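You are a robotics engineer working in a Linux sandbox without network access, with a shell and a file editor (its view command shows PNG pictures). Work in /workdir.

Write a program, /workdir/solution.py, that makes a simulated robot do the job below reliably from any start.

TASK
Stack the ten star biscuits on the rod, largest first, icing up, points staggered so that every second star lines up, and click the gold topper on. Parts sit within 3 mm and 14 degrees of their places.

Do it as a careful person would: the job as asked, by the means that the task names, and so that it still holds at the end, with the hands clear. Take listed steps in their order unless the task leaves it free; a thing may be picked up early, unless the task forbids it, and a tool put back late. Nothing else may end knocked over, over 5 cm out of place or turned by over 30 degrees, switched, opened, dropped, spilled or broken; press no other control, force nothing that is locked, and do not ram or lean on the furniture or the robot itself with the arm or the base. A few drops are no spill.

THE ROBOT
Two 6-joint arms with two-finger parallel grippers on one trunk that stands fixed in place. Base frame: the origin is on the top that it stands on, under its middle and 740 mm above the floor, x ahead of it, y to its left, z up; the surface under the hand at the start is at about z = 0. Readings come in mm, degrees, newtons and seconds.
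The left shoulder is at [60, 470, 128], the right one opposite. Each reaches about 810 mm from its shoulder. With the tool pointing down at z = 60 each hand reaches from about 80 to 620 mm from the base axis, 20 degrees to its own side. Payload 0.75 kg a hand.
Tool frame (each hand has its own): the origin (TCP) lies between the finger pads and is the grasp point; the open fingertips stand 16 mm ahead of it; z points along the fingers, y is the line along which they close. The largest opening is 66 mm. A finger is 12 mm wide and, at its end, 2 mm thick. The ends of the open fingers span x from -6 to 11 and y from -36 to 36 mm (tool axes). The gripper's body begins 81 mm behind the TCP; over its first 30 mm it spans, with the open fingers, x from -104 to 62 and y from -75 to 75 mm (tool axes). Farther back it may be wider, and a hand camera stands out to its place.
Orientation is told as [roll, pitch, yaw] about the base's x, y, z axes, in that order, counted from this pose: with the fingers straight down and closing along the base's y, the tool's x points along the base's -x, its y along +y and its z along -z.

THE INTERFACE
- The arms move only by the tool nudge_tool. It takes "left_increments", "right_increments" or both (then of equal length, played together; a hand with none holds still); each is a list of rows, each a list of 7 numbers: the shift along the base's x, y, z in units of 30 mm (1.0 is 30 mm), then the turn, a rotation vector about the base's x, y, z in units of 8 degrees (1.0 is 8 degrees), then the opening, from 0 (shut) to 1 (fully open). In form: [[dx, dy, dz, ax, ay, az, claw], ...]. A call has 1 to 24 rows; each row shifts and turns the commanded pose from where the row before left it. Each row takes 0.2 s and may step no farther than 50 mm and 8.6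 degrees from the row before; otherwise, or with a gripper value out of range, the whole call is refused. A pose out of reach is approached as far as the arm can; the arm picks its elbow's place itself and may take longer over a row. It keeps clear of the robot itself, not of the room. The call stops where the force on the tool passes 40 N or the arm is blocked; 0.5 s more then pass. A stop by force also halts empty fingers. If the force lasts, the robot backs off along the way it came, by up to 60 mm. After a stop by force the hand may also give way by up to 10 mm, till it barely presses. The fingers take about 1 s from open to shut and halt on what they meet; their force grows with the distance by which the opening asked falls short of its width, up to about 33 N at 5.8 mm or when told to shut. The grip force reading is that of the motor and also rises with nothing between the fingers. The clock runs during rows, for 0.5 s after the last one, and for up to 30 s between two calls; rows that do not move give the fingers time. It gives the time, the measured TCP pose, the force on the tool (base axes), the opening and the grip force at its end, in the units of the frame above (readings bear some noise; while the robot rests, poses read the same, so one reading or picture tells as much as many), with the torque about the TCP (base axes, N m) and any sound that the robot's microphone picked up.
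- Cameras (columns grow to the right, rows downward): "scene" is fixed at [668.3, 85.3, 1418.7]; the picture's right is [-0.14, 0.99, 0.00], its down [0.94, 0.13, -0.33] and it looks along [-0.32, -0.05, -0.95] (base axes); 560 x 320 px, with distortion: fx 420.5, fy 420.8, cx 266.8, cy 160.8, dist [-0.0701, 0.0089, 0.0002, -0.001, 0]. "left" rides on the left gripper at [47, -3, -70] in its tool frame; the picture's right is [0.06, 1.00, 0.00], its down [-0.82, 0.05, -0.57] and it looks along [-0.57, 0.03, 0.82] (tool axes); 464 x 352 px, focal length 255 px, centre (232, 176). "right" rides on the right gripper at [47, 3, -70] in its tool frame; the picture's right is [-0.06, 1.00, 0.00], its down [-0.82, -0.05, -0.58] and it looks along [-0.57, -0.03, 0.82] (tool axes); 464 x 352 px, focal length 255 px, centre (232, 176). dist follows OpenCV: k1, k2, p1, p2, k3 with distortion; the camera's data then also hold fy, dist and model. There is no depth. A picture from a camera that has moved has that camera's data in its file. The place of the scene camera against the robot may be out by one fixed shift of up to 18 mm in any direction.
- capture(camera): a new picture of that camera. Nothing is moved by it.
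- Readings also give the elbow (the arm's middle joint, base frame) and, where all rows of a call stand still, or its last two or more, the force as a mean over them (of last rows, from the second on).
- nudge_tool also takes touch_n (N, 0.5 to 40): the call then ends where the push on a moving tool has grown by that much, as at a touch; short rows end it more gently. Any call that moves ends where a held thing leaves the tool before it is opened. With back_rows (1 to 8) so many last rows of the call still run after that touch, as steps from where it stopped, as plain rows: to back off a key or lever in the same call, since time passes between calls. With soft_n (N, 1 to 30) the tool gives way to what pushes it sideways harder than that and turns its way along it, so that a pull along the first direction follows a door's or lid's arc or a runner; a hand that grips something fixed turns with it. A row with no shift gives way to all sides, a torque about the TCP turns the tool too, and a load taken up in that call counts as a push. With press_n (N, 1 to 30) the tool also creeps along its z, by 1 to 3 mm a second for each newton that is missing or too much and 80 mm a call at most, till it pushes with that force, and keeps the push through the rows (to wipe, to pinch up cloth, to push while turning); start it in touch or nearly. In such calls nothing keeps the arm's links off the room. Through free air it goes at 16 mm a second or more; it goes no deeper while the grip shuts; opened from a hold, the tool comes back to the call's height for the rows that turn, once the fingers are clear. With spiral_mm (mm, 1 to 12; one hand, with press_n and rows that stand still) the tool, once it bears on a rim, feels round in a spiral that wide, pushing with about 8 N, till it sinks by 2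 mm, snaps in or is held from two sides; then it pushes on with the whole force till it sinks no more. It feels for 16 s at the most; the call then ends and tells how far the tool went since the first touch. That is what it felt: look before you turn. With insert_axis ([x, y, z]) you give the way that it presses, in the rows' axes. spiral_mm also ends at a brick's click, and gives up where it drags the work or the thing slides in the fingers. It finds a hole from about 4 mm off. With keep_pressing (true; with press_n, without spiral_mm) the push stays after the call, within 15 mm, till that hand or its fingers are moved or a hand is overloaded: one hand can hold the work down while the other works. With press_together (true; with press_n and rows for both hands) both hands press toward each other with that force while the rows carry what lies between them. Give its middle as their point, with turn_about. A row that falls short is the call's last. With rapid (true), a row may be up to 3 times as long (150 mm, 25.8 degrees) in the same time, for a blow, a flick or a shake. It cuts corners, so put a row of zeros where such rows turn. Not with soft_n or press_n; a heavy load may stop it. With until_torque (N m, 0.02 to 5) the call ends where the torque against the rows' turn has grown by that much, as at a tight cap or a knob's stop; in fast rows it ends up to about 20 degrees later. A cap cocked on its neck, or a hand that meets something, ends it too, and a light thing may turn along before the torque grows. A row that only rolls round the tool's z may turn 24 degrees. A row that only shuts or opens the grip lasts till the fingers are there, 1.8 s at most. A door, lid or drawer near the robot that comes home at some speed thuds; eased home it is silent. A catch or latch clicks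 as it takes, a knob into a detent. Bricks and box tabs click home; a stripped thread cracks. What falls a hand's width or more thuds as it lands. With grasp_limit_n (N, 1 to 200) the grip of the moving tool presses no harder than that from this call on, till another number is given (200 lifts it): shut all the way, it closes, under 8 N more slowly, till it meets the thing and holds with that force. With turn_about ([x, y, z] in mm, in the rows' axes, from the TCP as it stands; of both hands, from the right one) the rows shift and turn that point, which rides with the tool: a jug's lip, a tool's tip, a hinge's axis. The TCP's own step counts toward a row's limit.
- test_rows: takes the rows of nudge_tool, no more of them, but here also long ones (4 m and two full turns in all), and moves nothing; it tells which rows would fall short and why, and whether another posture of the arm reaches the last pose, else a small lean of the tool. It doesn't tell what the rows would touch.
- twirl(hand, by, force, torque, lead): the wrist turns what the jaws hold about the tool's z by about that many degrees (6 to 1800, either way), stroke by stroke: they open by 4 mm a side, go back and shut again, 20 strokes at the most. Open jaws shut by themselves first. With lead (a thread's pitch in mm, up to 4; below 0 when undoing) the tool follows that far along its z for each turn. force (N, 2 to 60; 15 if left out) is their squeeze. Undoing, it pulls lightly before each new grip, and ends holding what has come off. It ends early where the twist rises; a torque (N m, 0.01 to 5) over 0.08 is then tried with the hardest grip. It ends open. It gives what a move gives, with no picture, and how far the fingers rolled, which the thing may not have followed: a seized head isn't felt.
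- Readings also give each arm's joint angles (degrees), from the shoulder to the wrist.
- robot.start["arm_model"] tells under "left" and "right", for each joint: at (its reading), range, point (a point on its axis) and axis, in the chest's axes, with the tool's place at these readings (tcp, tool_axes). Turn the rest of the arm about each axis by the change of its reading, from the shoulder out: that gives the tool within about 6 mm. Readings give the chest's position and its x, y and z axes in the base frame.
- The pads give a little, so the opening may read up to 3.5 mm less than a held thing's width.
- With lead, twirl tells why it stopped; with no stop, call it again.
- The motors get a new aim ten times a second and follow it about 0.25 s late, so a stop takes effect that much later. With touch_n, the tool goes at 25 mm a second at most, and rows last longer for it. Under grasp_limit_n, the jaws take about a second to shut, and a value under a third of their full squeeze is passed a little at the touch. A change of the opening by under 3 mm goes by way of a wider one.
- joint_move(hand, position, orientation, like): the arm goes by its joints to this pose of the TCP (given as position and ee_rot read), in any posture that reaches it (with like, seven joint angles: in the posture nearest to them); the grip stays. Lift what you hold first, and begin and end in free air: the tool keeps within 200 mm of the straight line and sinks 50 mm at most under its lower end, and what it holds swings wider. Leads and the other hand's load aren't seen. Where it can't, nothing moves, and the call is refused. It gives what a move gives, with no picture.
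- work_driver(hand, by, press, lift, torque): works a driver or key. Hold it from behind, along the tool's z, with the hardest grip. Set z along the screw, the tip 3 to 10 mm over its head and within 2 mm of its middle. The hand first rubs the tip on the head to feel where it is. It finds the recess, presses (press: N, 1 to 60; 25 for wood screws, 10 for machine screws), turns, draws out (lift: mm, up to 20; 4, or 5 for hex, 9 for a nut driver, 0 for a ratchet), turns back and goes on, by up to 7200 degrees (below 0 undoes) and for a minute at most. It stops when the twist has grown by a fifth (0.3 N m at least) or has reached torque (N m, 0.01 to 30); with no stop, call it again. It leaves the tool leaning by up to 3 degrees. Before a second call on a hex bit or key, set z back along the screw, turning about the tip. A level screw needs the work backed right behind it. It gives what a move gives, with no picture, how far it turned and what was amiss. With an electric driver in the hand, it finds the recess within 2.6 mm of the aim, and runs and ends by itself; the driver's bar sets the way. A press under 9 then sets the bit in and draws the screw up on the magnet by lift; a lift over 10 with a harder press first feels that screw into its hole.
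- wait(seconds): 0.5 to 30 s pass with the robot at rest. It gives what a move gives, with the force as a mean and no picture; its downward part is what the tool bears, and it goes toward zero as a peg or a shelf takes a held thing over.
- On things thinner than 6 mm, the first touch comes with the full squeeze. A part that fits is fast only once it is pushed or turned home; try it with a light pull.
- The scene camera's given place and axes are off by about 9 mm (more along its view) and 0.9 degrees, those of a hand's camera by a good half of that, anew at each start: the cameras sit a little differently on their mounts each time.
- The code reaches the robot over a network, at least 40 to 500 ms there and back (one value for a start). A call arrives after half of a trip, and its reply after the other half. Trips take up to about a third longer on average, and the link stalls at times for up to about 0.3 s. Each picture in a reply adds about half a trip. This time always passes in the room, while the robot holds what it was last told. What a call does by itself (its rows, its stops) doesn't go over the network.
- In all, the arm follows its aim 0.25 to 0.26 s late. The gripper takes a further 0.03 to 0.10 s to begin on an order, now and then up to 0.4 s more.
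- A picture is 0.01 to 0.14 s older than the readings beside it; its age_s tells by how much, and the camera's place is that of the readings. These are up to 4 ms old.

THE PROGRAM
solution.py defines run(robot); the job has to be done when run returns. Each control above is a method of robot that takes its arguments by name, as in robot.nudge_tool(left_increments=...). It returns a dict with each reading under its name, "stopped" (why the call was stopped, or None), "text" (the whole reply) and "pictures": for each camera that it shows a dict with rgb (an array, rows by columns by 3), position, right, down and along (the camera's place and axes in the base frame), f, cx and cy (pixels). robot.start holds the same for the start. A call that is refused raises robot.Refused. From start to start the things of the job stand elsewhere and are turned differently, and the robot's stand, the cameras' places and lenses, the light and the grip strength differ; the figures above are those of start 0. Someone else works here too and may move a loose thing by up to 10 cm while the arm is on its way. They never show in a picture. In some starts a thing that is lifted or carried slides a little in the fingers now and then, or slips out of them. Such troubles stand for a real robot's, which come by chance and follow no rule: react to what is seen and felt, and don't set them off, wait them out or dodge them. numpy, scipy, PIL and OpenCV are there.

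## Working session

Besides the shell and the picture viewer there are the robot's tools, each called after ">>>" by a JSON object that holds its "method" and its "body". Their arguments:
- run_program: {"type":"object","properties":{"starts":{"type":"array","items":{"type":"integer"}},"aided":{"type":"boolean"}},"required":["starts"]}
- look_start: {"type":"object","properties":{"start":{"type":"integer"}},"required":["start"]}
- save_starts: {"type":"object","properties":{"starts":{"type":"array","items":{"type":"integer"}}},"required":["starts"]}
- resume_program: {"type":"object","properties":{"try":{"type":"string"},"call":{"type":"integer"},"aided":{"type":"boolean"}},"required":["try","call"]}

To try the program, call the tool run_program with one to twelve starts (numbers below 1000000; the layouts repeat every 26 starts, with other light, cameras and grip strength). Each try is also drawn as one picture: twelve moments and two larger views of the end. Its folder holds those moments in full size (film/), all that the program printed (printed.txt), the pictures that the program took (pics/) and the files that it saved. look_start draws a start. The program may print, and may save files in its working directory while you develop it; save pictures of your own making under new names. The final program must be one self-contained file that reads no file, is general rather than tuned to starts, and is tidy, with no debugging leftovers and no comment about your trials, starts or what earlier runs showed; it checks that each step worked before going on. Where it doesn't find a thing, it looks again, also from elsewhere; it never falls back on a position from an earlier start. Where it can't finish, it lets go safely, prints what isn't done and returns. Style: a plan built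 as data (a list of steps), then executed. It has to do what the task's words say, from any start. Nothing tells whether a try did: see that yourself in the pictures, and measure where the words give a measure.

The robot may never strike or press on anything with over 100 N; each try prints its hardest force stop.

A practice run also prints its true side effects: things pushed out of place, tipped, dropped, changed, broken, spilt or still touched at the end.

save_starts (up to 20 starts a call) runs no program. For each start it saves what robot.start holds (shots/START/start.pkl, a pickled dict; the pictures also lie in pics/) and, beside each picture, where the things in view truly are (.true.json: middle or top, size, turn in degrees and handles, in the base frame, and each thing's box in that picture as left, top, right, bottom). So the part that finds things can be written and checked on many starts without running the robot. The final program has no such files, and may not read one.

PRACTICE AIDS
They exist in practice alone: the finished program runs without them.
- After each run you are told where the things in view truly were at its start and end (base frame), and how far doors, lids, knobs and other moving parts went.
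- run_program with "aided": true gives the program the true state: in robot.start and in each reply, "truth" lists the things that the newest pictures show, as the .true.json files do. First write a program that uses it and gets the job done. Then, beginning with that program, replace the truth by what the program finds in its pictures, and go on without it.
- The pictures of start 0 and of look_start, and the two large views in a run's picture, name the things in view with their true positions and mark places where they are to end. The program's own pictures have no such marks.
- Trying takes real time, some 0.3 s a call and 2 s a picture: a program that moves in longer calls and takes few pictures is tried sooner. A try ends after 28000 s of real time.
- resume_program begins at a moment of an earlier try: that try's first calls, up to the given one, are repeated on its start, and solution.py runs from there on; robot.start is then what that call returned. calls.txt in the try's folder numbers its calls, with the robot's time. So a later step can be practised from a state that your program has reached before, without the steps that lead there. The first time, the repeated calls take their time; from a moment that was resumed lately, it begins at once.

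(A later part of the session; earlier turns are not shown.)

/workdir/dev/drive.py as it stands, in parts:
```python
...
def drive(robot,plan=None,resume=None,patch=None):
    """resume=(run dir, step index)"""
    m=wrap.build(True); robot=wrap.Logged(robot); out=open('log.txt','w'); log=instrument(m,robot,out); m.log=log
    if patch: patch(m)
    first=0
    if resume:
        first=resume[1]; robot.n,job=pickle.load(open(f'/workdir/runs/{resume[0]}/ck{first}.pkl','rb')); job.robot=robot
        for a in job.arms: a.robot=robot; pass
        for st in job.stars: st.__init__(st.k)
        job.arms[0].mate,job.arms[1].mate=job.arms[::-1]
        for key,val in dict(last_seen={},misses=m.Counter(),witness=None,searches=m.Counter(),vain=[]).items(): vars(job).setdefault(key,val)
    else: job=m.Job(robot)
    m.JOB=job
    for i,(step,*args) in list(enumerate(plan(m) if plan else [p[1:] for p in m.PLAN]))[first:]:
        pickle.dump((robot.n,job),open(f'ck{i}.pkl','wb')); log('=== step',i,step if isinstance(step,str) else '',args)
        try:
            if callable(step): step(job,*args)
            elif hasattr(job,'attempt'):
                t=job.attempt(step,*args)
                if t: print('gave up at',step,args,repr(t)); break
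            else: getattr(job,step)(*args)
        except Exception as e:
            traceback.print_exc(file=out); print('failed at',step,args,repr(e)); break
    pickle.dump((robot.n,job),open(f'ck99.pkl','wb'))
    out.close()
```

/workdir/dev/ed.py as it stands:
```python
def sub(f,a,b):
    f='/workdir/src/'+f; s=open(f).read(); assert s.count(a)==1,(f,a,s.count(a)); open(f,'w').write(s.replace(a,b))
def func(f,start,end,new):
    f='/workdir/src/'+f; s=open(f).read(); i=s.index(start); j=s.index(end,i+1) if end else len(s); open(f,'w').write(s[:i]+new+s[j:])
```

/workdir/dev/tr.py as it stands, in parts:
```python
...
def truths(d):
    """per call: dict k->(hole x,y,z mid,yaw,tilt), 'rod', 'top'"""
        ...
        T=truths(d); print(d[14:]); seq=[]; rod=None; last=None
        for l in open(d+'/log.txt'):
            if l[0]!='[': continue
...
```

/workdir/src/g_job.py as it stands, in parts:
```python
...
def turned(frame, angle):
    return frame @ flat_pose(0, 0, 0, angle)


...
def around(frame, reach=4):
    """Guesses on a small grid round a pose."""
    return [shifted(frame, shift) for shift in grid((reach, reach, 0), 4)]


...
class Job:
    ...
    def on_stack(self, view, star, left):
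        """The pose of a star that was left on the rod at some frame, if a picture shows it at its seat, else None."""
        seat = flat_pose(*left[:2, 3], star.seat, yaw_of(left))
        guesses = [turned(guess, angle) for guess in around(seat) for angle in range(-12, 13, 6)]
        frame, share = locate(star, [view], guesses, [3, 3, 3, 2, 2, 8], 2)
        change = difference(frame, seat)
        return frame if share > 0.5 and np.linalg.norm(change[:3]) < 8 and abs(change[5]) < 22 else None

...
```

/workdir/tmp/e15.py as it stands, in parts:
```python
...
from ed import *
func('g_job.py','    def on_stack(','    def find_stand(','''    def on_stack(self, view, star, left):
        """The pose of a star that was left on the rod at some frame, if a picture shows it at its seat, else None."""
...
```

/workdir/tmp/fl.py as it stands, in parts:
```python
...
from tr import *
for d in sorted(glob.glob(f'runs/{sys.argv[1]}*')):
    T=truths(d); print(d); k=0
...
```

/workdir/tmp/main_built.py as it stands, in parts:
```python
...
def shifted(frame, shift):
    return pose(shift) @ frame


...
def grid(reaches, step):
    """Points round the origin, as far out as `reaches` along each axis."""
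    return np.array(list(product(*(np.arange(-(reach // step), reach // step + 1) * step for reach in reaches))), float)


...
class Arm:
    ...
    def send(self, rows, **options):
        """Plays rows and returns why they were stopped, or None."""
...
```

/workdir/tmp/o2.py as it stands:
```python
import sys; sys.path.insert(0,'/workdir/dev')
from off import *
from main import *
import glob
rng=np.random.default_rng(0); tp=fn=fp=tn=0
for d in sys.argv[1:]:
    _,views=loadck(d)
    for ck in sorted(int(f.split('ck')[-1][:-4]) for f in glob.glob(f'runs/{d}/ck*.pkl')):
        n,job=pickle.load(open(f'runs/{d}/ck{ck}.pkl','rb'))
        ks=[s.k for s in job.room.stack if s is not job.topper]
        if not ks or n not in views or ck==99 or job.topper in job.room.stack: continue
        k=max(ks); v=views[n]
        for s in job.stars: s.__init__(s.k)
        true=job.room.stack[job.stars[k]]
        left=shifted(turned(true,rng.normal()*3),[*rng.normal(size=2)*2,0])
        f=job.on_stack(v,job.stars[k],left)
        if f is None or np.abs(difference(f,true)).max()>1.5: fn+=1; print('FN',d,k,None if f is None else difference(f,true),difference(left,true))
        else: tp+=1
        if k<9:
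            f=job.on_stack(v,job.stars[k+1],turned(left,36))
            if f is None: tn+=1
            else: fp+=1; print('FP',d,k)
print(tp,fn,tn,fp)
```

```bash
cd /workdir && sed -i 's/k=max(ks); v=views\[n\]/k=max(ks); v=views[n]; v.arm=next(a for a in job.arms if a.side==v.arm.side)/' tmp/o2.py && timeout 500 python tmp/o2.py 053_start9 053_start12 053_start17 053_start11 053_start13 053_start15 053_start16 048_start0; cat dev/wrap.py | head -60
```

```text
FN 053_start11 9 None [1.69 2.33 0.   0.   0.   2.18]
FN 053_start15 6 [-1.12  3.8   6.87  1.02 -0.43  3.01] [ 1.83  2.13  0.   -0.05  0.02  4.94]
FN 048_start0 9 None [-6.21 -2.28  0.    0.01 -0.01 -2.89]
77 3 72 0
"""dev harness: logs replies, builds main from src/*.py"""
import glob,pickle,time,types,sys,os
def source(): return ''.join(open(f).read() for f in sorted(glob.glob('/workdir/src/*.py')))
def build(save=False):
    m=types.ModuleType('main'); sys.modules['main']=m; s=source()
    path='/workdir/tmp/main_built.py'
    if save: path=os.path.abspath('main_built.py')
    open(path,'w').write(s); exec(compile(s,path,'exec'),m.__dict__); return m
class Logged:
    def __init__(s,robot): s._r=robot; s.start=robot.start; s.Refused=robot.Refused; s.n=0; s.f=open('replies.pkl','wb'); pickle.dump(('start',{},robot.start),s.f)
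    def __getattr__(s,name):
        if name.startswith('__'): raise AttributeError(name)
        fn=getattr(s._r,name)
        def call(**kw):
            r=fn(**kw); s.n+=1; s.last=kw; pickle.dump((name,kw,r),s.f); s.f.flush(); return r
        return call
    def __reduce__(s): return (str,('robot',))
def replies(d):
    f=open(d+'/replies.pkl','rb'); out=[]
    while True:
        try: out.append(pickle.load(f))
        except EOFError: return out
```

```bash
cd /workdir && cat > tmp/e16.py <<'EOF'
import sys; sys.path.insert(0,'/workdir/dev')
from ed import *
sub('g_job.py','guesses = [turned(guess, angle) for guess in around(seat) for angle in range(-12, 13, 6)]','guesses = [shifted(turned(seat, angle), shift) for shift in grid((6, 6, 0), 2) for angle in range(-12, 13, 6)]')
sub('g_job.py','[3, 3, 3, 2, 2, 8], 2)\n        change','[3, 3, 3, 2, 2, 8], 3)\n        change')
EOF
python tmp/e16.py; timeout 550 python tmp/o2.py 053_start9 053_start12 053_start17 053_start11 053_start13 053_start15 053_start16 048_start0 048_start1 048_start3
```

```text
100 0 90 0
```

```bash
cd /workdir && cat > dev/drop.py <<'EOF'
"""drop rig: opens the fingers on the way to the rod, once for each chosen star"""
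import numpy as np
def patch(ks,seed):
    def p(m):
        rng=np.random.default_rng(seed); todo=set(ks); aim=m.Job.aim; send=m.Arm.send
        def aim2(job,arm,yaw):
            if getattr(arm.part,'k',None) in todo: todo.discard(arm.part.k); arm.drop=True
            return aim(job,arm,yaw)
        def send2(arm,rows,**o):
            if getattr(arm,'drop',False):
                arm.drop=False; i=max(0,int(len(rows)*rng.uniform(0.35,0.9))-1); m.log('DROP',arm.part.k,i,len(rows))
                c=min(1,(arm.width+14)/66); rows=[list(r[:6])+[c if j>=i else r[6]] for j,r in enumerate(rows)]
                rows+=[[0]*6+[c]]*4; arm.claw=c
            return send(arm,rows,**o)
        m.Job.aim=aim2; m.Arm.send=send2
    return p
EOF
cat > solution.py <<'EOF'
import sys,os; sys.path.insert(0,'/workdir/dev'); import drive, drop
def run(robot):
    s=round(robot.start['left_position'][0]*10+robot.start['left_position'][1]*70)
    drive.drive(robot,patch=drop.patch([[1,3,6],[2,4,8],[1,5,7],[2,3,9]][s%4],s))
EOF
cat > tmp/rec.py <<'EOF'
"""short story of the troubles of a run"""
import sys; sys.path.insert(0,'/workdir/dev')
from tr import *
for d in sorted(glob.glob(f'runs/{sys.argv[1]}*')):
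    T=truths(d); print(d); k=0; last=None; cnt=0
    for l in open(d+'/log.txt'):
        if l[0]!='[': continue
        n=int(l[1:l.index(']')])
        if '=== step' in l: k=int(l.split('[')[-1][:-2]) if 'stack' in l else 'top'
        if any(w in l for w in ('TROUBLE','SHOVED','BUG','DROP')) or ('stray' in l and 'None' not in l):
            key=l.split(']',1)[1][:14]; cnt=cnt+1 if key==last else 0; last=key
            if cnt<2: print('   ',re.sub(' +',' ',l[:100].strip().replace('array','').replace('TROUBLE ','').replace('[ ','['))[:70],'|',*next((T[i][k][[0,1,2,4]].round().astype(int) for i in range(n,min(n+12,len(T))) if k in T[i]),''))
EOF
```

```text
(no output)
```

>>> {"method": "run_program", "body": {"starts": [18,19,20,21,22,23,24,25], "aided": true}}

```text
start 18: the program ran to its end; ended at 1169 s after 577 calls; force stops 0; side effects: none; picture: runs/055_start18/film.png
truly, at the start (base frame, mm): biscuit tree stand middle [261.0, -4.0, 77.0], turned -91.0 degrees; iced star biscuit middle [57.0, -295.0, 6.0], turned -176.0 degrees; iced star biscuit middle [198.0, 161.0, 6.0], turned -91.0 degrees; iced star biscuit middle [370.0, 377.0, 6.0], turned -86.0 degrees; iced star biscuit middle [296.0, -157.0, 6.0], turned 120.0 degrees; iced star biscuit middle [153.0, 345.0, 6.0], turned -19.0 degrees; iced star biscuit middle [249.0, -354.0, 6.0], turned -108.0 degrees; iced star biscuit middle [510.0, 107.0, 6.0], turned 161.0 degrees; iced star biscuit middle [349.0, -434.0, 6.0], turned 139.0 degrees; iced star biscuit middle [382.0, 153.0, 6.0], turned 13.0 degrees; iced star biscuit middle [405.0, -204.0, 6.0], turned 105.0 degrees; star topper middle [110.0, -54.0, 23.0], turned 179.0 degrees
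truly, at the end (base frame, mm): biscuit tree stand middle [260.0, -5.0, 77.0], turned -91.0 degrees; iced star biscuit middle [254.0, -5.0, 28.0], turned 85.0 degrees; iced star biscuit middle [264.0, -6.0, 40.0], turned -95.0 degrees; iced star biscuit middle [264.0, -3.0, 52.0], turned -62.0 degrees; iced star biscuit middle [256.0, -7.0, 64.0], turned 120.0 degrees; iced star biscuit middle [262.0, -8.0, 76.0], turned -132.0 degrees; iced star biscuit middle [260.0, -9.0, 88.0], turned -168.0 degrees; iced star biscuit middle [262.0, -7.0, 100.0], turned -132.0 degrees; iced star biscuit middle [260.0, -8.0, 112.0], turned -168.0 degrees; iced star biscuit middle [260.0, -2.0, 124.0], turned 13.0 degrees; iced star biscuit middle [258.0, -6.0, 136.0], turned 120.0 degrees; star topper middle [260.0, -5.0, 166.0], turned 119.0 degrees
126 star 2 is not in the hand as it was
237 star 4 is not in the hand as it was
372 star 7 is not in the hand as it was

start 19: the program ran to its end; ended at 1185 s after 670 calls; force stops 0; side effects: none; picture: runs/055_start19/film.png
truly, at the start (base frame, mm): biscuit tree stand middle [269.0, 73.0, 77.0], turned 84.0 degrees; iced star biscuit middle [34.0, -227.0, 6.0], turned -98.0 degrees; iced star biscuit middle [285.0, 259.0, 6.0], turned 54.0 degrees; iced star biscuit middle [464.0, 170.0, 6.0], turned -103.0 degrees; iced star biscuit middle [379.0, -106.0, 6.0], turned 53.0 degrees; iced star biscuit middle [275.0, 416.0, 6.0], turned 163.0 degrees; iced star biscuit middle [229.0, -121.0, 6.0], turned -68.0 degrees; iced star biscuit middle [447.0, 28.0, 6.0], turned -123.0 degrees; iced star biscuit middle [134.0, -349.0, 6.0], turned -36.0 degrees; iced star biscuit middle [400.0, 415.0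, 6.0], turned 175.0 degrees; iced star biscuit middle [294.0, -257.0, 6.0], turned -29.0 degrees; star topper middle [429.0, 306.0, 23.0], turned 81.0 degrees
truly, at the end (base frame, mm): biscuit tree stand middle [269.0, 73.0, 77.0], turned 84.0 degrees; iced star biscuit middle [268.0, 78.0, 28.0], turned 12.0 degrees; iced star biscuit middle [274.0, 72.0, 40.0], turned -96.0 degrees; iced star biscuit middle [272.0, 70.0, 52.0], turned -132.0 degrees; iced star biscuit middle [266.0, 76.0, 64.0], turned 47.0 degrees; iced star biscuit middle [272.0, 71.0, 76.0], turned -133.0 degrees; iced star biscuit middle [273.0, 72.0, 88.0], turned -97.0 degrees; iced star biscuit middle [268.0, 70.0, 100.0], turned 155.0 degrees; iced star biscuit middle [267.0, 72.0, 112.0], turned 119.0 degrees; iced star biscuit middle [268.0, 72.0, 124.0], turned 155.0 degrees; iced star biscuit middle [270.0, 76.0, 136.0], turned -24.0 degrees; star topper middle [269.0, 73.0, 166.0], turned 119.0 degrees
123 star 2 is not in the hand as it was
160 star 2 lay upside down
258 star 4 is not in the hand as it was
395 star 7 is not in the hand as it was
545 star 10 is not where it was

start 20: the program ran to its end; ended at 1375 s after 799 calls; force stops 0; side effects: none; picture: runs/055_start20/film.png
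truly, at the start (base frame, mm): biscuit tree stand middle [276.0, -72.0, 77.0], turned -94.0 degrees; iced star biscuit middle [235.0, -418.0, 6.0], turned -30.0 degrees; iced star biscuit middle [279.0, 118.0, 6.0], turned 70.0 degrees; iced star biscuit middle [496.0, 212.0, 6.0], turned -69.0 degrees; iced star biscuit middle [508.0, -163.0, 6.0], turned -36.0 degrees; iced star biscuit middle [247.0, 290.0, 6.0], turned -99.0 degrees; iced star biscuit middle [238.0, -255.0, 6.0], turned 138.0 degrees; iced star biscuit middle [577.0, -11.0, 6.0], turned -61.0 degrees; iced star biscuit middle [504.0, -311.0, 6.0], turned -123.0 degrees; iced star biscuit middle [468.0, 100.0, 6.0], turned -19.0 degrees; iced star biscuit middle [406.0, -35.0, 6.0], turned 2.0 degrees; star topper middle [163.0, 63.0, 23.0], turned -84.0 degrees
truly, at the end (base frame, mm): biscuit tree stand middle [246.0, 1.0, 77.0], turned -103.0 degrees; iced star biscuit middle [248.0, -5.0, 28.0], turned -165.0 degrees; iced star biscuit middle [246.0, 6.0, 40.0], turned 14.0 degrees; iced star biscuit middle [251.0, 0.0, 52.0], turned -94.0 degrees; iced star biscuit middle [245.0, 5.0, 64.0], turned 13.0 degrees; iced star biscuit middle [247.0, 4.0, 76.0], turned -23.0 degrees; iced star biscuit middle [249.0, -2.0, 88.0], turned -131.0 degrees; iced star biscuit middle [249.0, 0.0, 100.0], turned -93.0 degrees; iced star biscuit middle [248.0, 2.0, 112.0], turned -56.0 degrees; iced star biscuit middle [247.0, 3.0, 124.0], turned -19.0 degrees; iced star biscuit middle [244.0, 1.0, 136.0], turned 86.0 degrees; star topper middle [246.0, 1.0, 166.0], turned -75.0 degrees
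127 star 2 is not in the hand as it was
145 star 2 did not lie flat and free
161 star 2 is not where it was
185 star 2 did not lie flat and free
227 star 2 does not show on the stack
244 star 2 is not where it was
285 the rod is not where it was
365 star 4 is not in the hand as it was
504 star 7 is not in the hand as it was
702 star 10 does not show on the stack

start 21: the program ran to its end; ended at 1475 s after 733 calls; force stops 0; side effects: none; picture: runs/055_start21/film.png
truly, at the start (base frame, mm): biscuit tree stand middle [302.0, -60.0, 77.0], turned -93.0 degrees; iced star biscuit middle [588.0, -368.0, 6.0], turned -133.0 degrees; iced star biscuit middle [295.0, 146.0, 6.0], turned 111.0 degrees; iced star biscuit middle [545.0, 198.0, 6.0], turned 52.0 degrees; iced star biscuit middle [217.0, -266.0, 6.0], turned 61.0 degrees; iced star biscuit middle [123.0, 343.0, 6.0], turned -22.0 degrees; iced star biscuit middle [440.0, -190.0, 6.0], turned 21.0 degrees; iced star biscuit middle [427.0, 157.0, 6.0], turned 90.0 degrees; iced star biscuit middle [393.0, -389.0, 6.0], turned -153.0 degrees; iced star biscuit middle [253.0, 280.0, 6.0], turned -93.0 degrees; star topper middle [95.0, 10.0, 23.0], turned -134.0 degrees
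truly, at the end (base frame, mm): biscuit tree stand middle [298.0, -66.0, 77.0], turned -91.0 degrees; iced star biscuit middle [297.0, -61.0, 28.0], turned 17.0 degrees; iced star biscuit middle [294.0, -69.0, 40.0], turned 126.0 degrees; iced star biscuit middle [294.0, -66.0, 52.0], turned 91.0 degrees; iced star biscuit middle [294.0, -64.0, 64.0], turned 55.0 degrees; iced star biscuit middle [297.0, -70.0, 76.0], turned 163.0 degrees; iced star biscuit middle [295.0, -64.0, 88.0], turned 55.0 degrees; iced star biscuit middle [295.0, -66.0, 100.0], turned 91.0 degrees; iced star biscuit middle [300.0, -66.0, 112.0], turned -89.0 degrees; iced star biscuit middle [297.0, -64.0, 124.0], turned 19.0 degrees; iced star biscuit middle [299.0, -64.0, 136.0], turned -18.0 degrees; star topper middle [298.0, -66.0, 166.0], turned -120.0 degrees; separator plate middle [180.0, 800.0, 24.0], turned -90.0 degrees
196 star 3 is not in the hand as it was
220 star 3 did not lie flat and free
231 star 3 is not where it was
247 star 3 did not lie flat and free
306 star 4 is not in the hand as it was
318 star 4 is not where it was
328 star 4 is not where it was
348 star 4 did not lie flat and free
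595 star 10 is not in the hand as it was
632 star 10 lay upside down
653 star 10 did not lie flat and free

start 22: the program ran to its end; ended at 1473 s after 770 calls; force stops 0; side effects: none; picture: runs/055_start22/film.png
truly, at the start (base frame, mm): biscuit tree stand middle [174.0, 16.0, 77.0], turned -79.0 degrees; iced star biscuit middle [90.0, -309.0, 6.0], turned 102.0 degrees; iced star biscuit middle [70.0, 186.0, 6.0], turned 160.0 degrees; iced star biscuit middle [364.0, 354.0, 6.0], turned -92.0 degrees; iced star biscuit middle [446.0, -218.0, 6.0], turned 178.0 degrees; iced star biscuit middle [158.0, 321.0, 6.0], turned -109.0 degrees; iced star biscuit middle [223.0, -180.0, 6.0], turned 65.0 degrees; iced star biscuit middle [475.0, 199.0, 6.0], turned -12.0 degrees; iced star biscuit middle [409.0, -114.0, 6.0], turned 156.0 degrees; iced star biscuit middle [232.0, 178.0, 6.0], turned -36.0 degrees; iced star biscuit middle [301.0, -280.0, 6.0], turned 74.0 degrees; star topper middle [297.0, 99.0, 23.0], turned -174.0 degrees
truly, at the end (base frame, mm): biscuit tree stand middle [170.0, 13.0, 77.0], turned -79.0 degrees; iced star biscuit middle [167.0, 17.0, 28.0], turned 46.0 degrees; iced star biscuit middle [168.0, 8.0, 40.0], turned 154.0 degrees; iced star biscuit middle [172.0, 9.0, 52.0], turned -168.0 degrees; iced star biscuit middle [174.0, 11.0, 64.0], turned -132.0 degrees; iced star biscuit middle [175.0, 13.0, 76.0], turned -97.0 degrees; iced star biscuit middle [167.0, 14.0, 88.0], turned 81.0 degrees; iced star biscuit middle [171.0, 16.0, 100.0], turned -27.0 degrees; iced star biscuit middle [172.0, 12.0, 112.0], turned -135.0 degrees; iced star biscuit middle [171.0, 16.0, 124.0], turned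 -27.0 degrees; iced star biscuit middle [169.0, 12.0, 136.0], turned 151.0 degrees; star topper middle [170.0, 13.0, 166.0], turned 104.0 degrees
172 star 3 is not in the hand as it was
268 star 5 is not in the hand as it was
299 the right arm was stopped: stopped in row 4 (right hand): the held thing left the tool; the commanded pose is now the measured one
302 star 5 lay upside down
318 star 5 did not lie flat and free
505 star 9 is not in the hand as it was
535 star 9 did not lie flat and free
567 the left arm was stopped: stopped in row 7 (left hand): the held thing left the tool; the commanded pose is now the measured one
570 star 9 lay upside down
582 star 9 did not lie flat and free
612 the left arm was stopped: stopped in row 1 (left hand): the held thing left the tool; the commanded pose is now the measured one
615 star 9 lay upside down
649 star 9 lay upside down
690 star 10 is not where it was

start 23: the program ran to its end; ended at 1963 s after 871 calls; force stops 0; side effects: none; picture: runs/055_start23/film.png
truly, at the start (base frame, mm): biscuit tree stand middle [254.0, -110.0, 77.0], turned 106.0 degrees; iced star biscuit middle [274.0, -430.0, 6.0], turned -131.0 degrees; iced star biscuit middle [346.0, 93.0, 6.0], turned 131.0 degrees; iced star biscuit middle [594.0, 33.0, 6.0], turned 42.0 degrees; iced star biscuit middle [519.0, -341.0, 6.0], turned 152.0 degrees; iced star biscuit middle [182.0, 280.0, 6.0], turned -129.0 degrees; iced star biscuit middle [212.0, -260.0, 6.0], turned -79.0 degrees; iced star biscuit middle [606.0, -129.0, 6.0], turned 162.0 degrees; iced star biscuit middle [367.0, -286.0, 6.0], turned -64.0 degrees; iced star biscuit middle [454.0, 240.0, 6.0], turned -76.0 degrees; iced star biscuit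 middle [403.0, -200.0, 6.0], turned 35.0 degrees; star topper middle [390.0, 250.0, 23.0], turned -39.0 degrees
truly, at the end (base frame, mm): biscuit tree stand middle [254.0, -111.0, 77.0], turned 106.0 degrees; iced star biscuit middle [256.0, -105.0, 28.0], turned -17.0 degrees; iced star biscuit middle [250.0, -111.0, 40.0], turned 91.0 degrees; iced star biscuit middle [251.0, -113.0, 52.0], turned 127.0 degrees; iced star biscuit middle [254.0, -115.0, 64.0], turned 163.0 degrees; iced star biscuit middle [258.0, -111.0, 76.0], turned -88.0 degrees; iced star biscuit middle [254.0, -114.0, 88.0], turned 164.0 degrees; iced star biscuit middle [256.0, -113.0, 100.0], turned -161.0 degrees; iced star biscuit middle [257.0, -109.0, 112.0], turned -53.0 degrees; iced star biscuit middle [255.0, -108.0, 124.0], turned -17.0 degrees; iced star biscuit middle [254.0, -109.0, 136.0], turned 19.0 degrees; star topper middle [254.0, -111.0, 166.0], turned -76.0 degrees
160 star 3 is not in the hand as it was
193 star 3 lay upside down
255 star 3 did not lie flat and free
353 star 5 is not in the hand as it was
389 the left arm was stopped: stopped in row 4 (left hand): the held thing left the tool; the commanded pose is now the measured one
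392 star 5 lay upside down
431 star 5 did not lie flat and free
539 star 8 is not where it was
592 star 9 is not in the hand as it was
635 the left arm was stopped: stopped in row 5 (left hand): the held thing left the tool; the commanded pose is now the measured one
638 star 9 lay upside down
691 star 9 lay upside down
730 star 9 lay upside down
760 star 9 did not lie flat and free

start 24: the program ran to its end; ended at 948 s after 578 calls; force stops 0; side effects: none; picture: runs/055_start24/film.png
truly, at the start (base frame, mm): biscuit tree stand middle [247.0, -31.0, 77.0], turned -97.0 degrees; iced star biscuit middle [234.0, -342.0, 6.0], turned -122.0 degrees; iced star biscuit middle [312.0, 157.0, 6.0], turned -10.0 degrees; iced star biscuit middle [336.0, 326.0, 6.0], turned 4.0 degrees; iced star biscuit middle [416.0, -222.0, 6.0], turned -28.0 degrees; iced star biscuit middle [141.0, 296.0, 6.0], turned -58.0 degrees; iced star biscuit middle [176.0, -177.0, 6.0], turned -101.0 degrees; iced star biscuit middle [407.0, 41.0, 6.0], turned -161.0 degrees; iced star biscuit middle [512.0, 83.0, 6.0], turned -14.0 degrees; iced star biscuit middle [91.0, 73.0, 6.0], turned -105.0 degrees; iced star biscuit middle [366.0, -42.0, 6.0], turned -3.0 degrees; star topper middle [-20.0, 107.0, 23.0], turned -28.0 degrees
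truly, at the end (base frame, mm): biscuit tree stand middle [248.0, -33.0, 77.0], turned -98.0 degrees; iced star biscuit middle [248.0, -28.0, 28.0], turned -1.0 degrees; iced star biscuit middle [251.0, -29.0, 40.0], turned -38.0 degrees; iced star biscuit middle [252.0, -32.0, 52.0], turned -73.0 degrees; iced star biscuit middle [251.0, -29.0, 64.0], turned -38.0 degrees; iced star biscuit middle [244.0, -31.0, 76.0], turned 70.0 degrees; iced star biscuit middle [251.0, -34.0, 88.0], turned -110.0 degrees; iced star biscuit middle [250.0, -35.0, 100.0], turned -146.0 degrees; iced star biscuit middle [250.0, -31.0, 112.0], turned -38.0 degrees; iced star biscuit middle [250.0, -32.0, 124.0], turned -74.0 degrees; iced star biscuit middle [249.0, -32.0, 136.0], turned -38.0 degrees; star topper middle [248.0, -33.0, 166.0], turned -60.0 degrees
123 star 2 is not in the hand as it was
323 star 6 is not in the hand as it was
419 star 8 is not in the hand as it was

start 25: the program ran to its end; ended at 335 s after 171 calls; force stops 0; side effects: none; picture: runs/055_start25/film.png
truly, at the start (base frame, mm): biscuit tree stand middle [165.0, 78.0, 77.0], turned -95.0 degrees; iced star biscuit middle [34.0, -299.0, 6.0], turned 101.0 degrees; iced star biscuit middle [172.0, 261.0, 6.0], turned -30.0 degrees; iced star biscuit middle [376.0, 371.0, 6.0], turned -84.0 degrees; iced star biscuit middle [297.0, -123.0, 6.0], turned -143.0 degrees; iced star biscuit middle [204.0, 504.0, 6.0], turned -160.0 degrees; iced star biscuit middle [106.0, -165.0, 6.0], turned 107.0 degrees; iced star biscuit middle [414.0, 254.0, 6.0], turned 19.0 degrees; iced star biscuit middle [241.0, -265.0, 6.0], turned -158.0 degrees; iced star biscuit middle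 [449.0, -67.0, 6.0], turned -126.0 degrees; iced star biscuit middle [324.0, 53.0, 6.0], turned 24.0 degrees; star topper middle [298.0, 160.0, 23.0], turned -141.0 degrees
truly, at the end (base frame, mm): biscuit tree stand middle [164.0, 76.0, 77.0], turned -95.0 degrees; iced star biscuit middle [168.0, 73.0, 28.0], turned -116.0 degrees; iced star biscuit middle [160.0, 79.0, 40.0], turned 63.0 degrees; iced star biscuit middle [-69.0, 212.0, 6.0], turned -80.0 degrees; iced star biscuit middle [297.0, -123.0, 6.0], turned -143.0 degrees; iced star biscuit middle [204.0, 504.0, 6.0], turned -160.0 degrees; iced star biscuit middle [106.0, -165.0, 6.0], turned 107.0 degrees; iced star biscuit middle [414.0, 254.0, 6.0], turned 19.0 degrees; iced star biscuit middle [241.0, -265.0, 6.0], turned -158.0 degrees; iced star biscuit middle [449.0, -67.0, 6.0], turned -126.0 degrees; iced star biscuit middle [324.0, 53.0, 6.0], turned 24.0 degrees; star topper middle [298.0, 160.0, 23.0], turned -141.0 degrees
162 star 3 is not in the hand as it was
171 the right arm has no clear way
171 the right arm has no clear way
171 the right arm has no clear way
171 the right arm has no clear way
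171 the right arm has no clear way
171 the right arm has no clear way
171 the right arm has no clear way
171 the right arm has no clear way
171 the right arm has no clear way
171 the right arm has no clear way
171 the right arm has no clear way
171 the right arm has no clear way
171 the right arm has no clear way
gave up at stack [2] Trouble('the right arm has no clear way')
```

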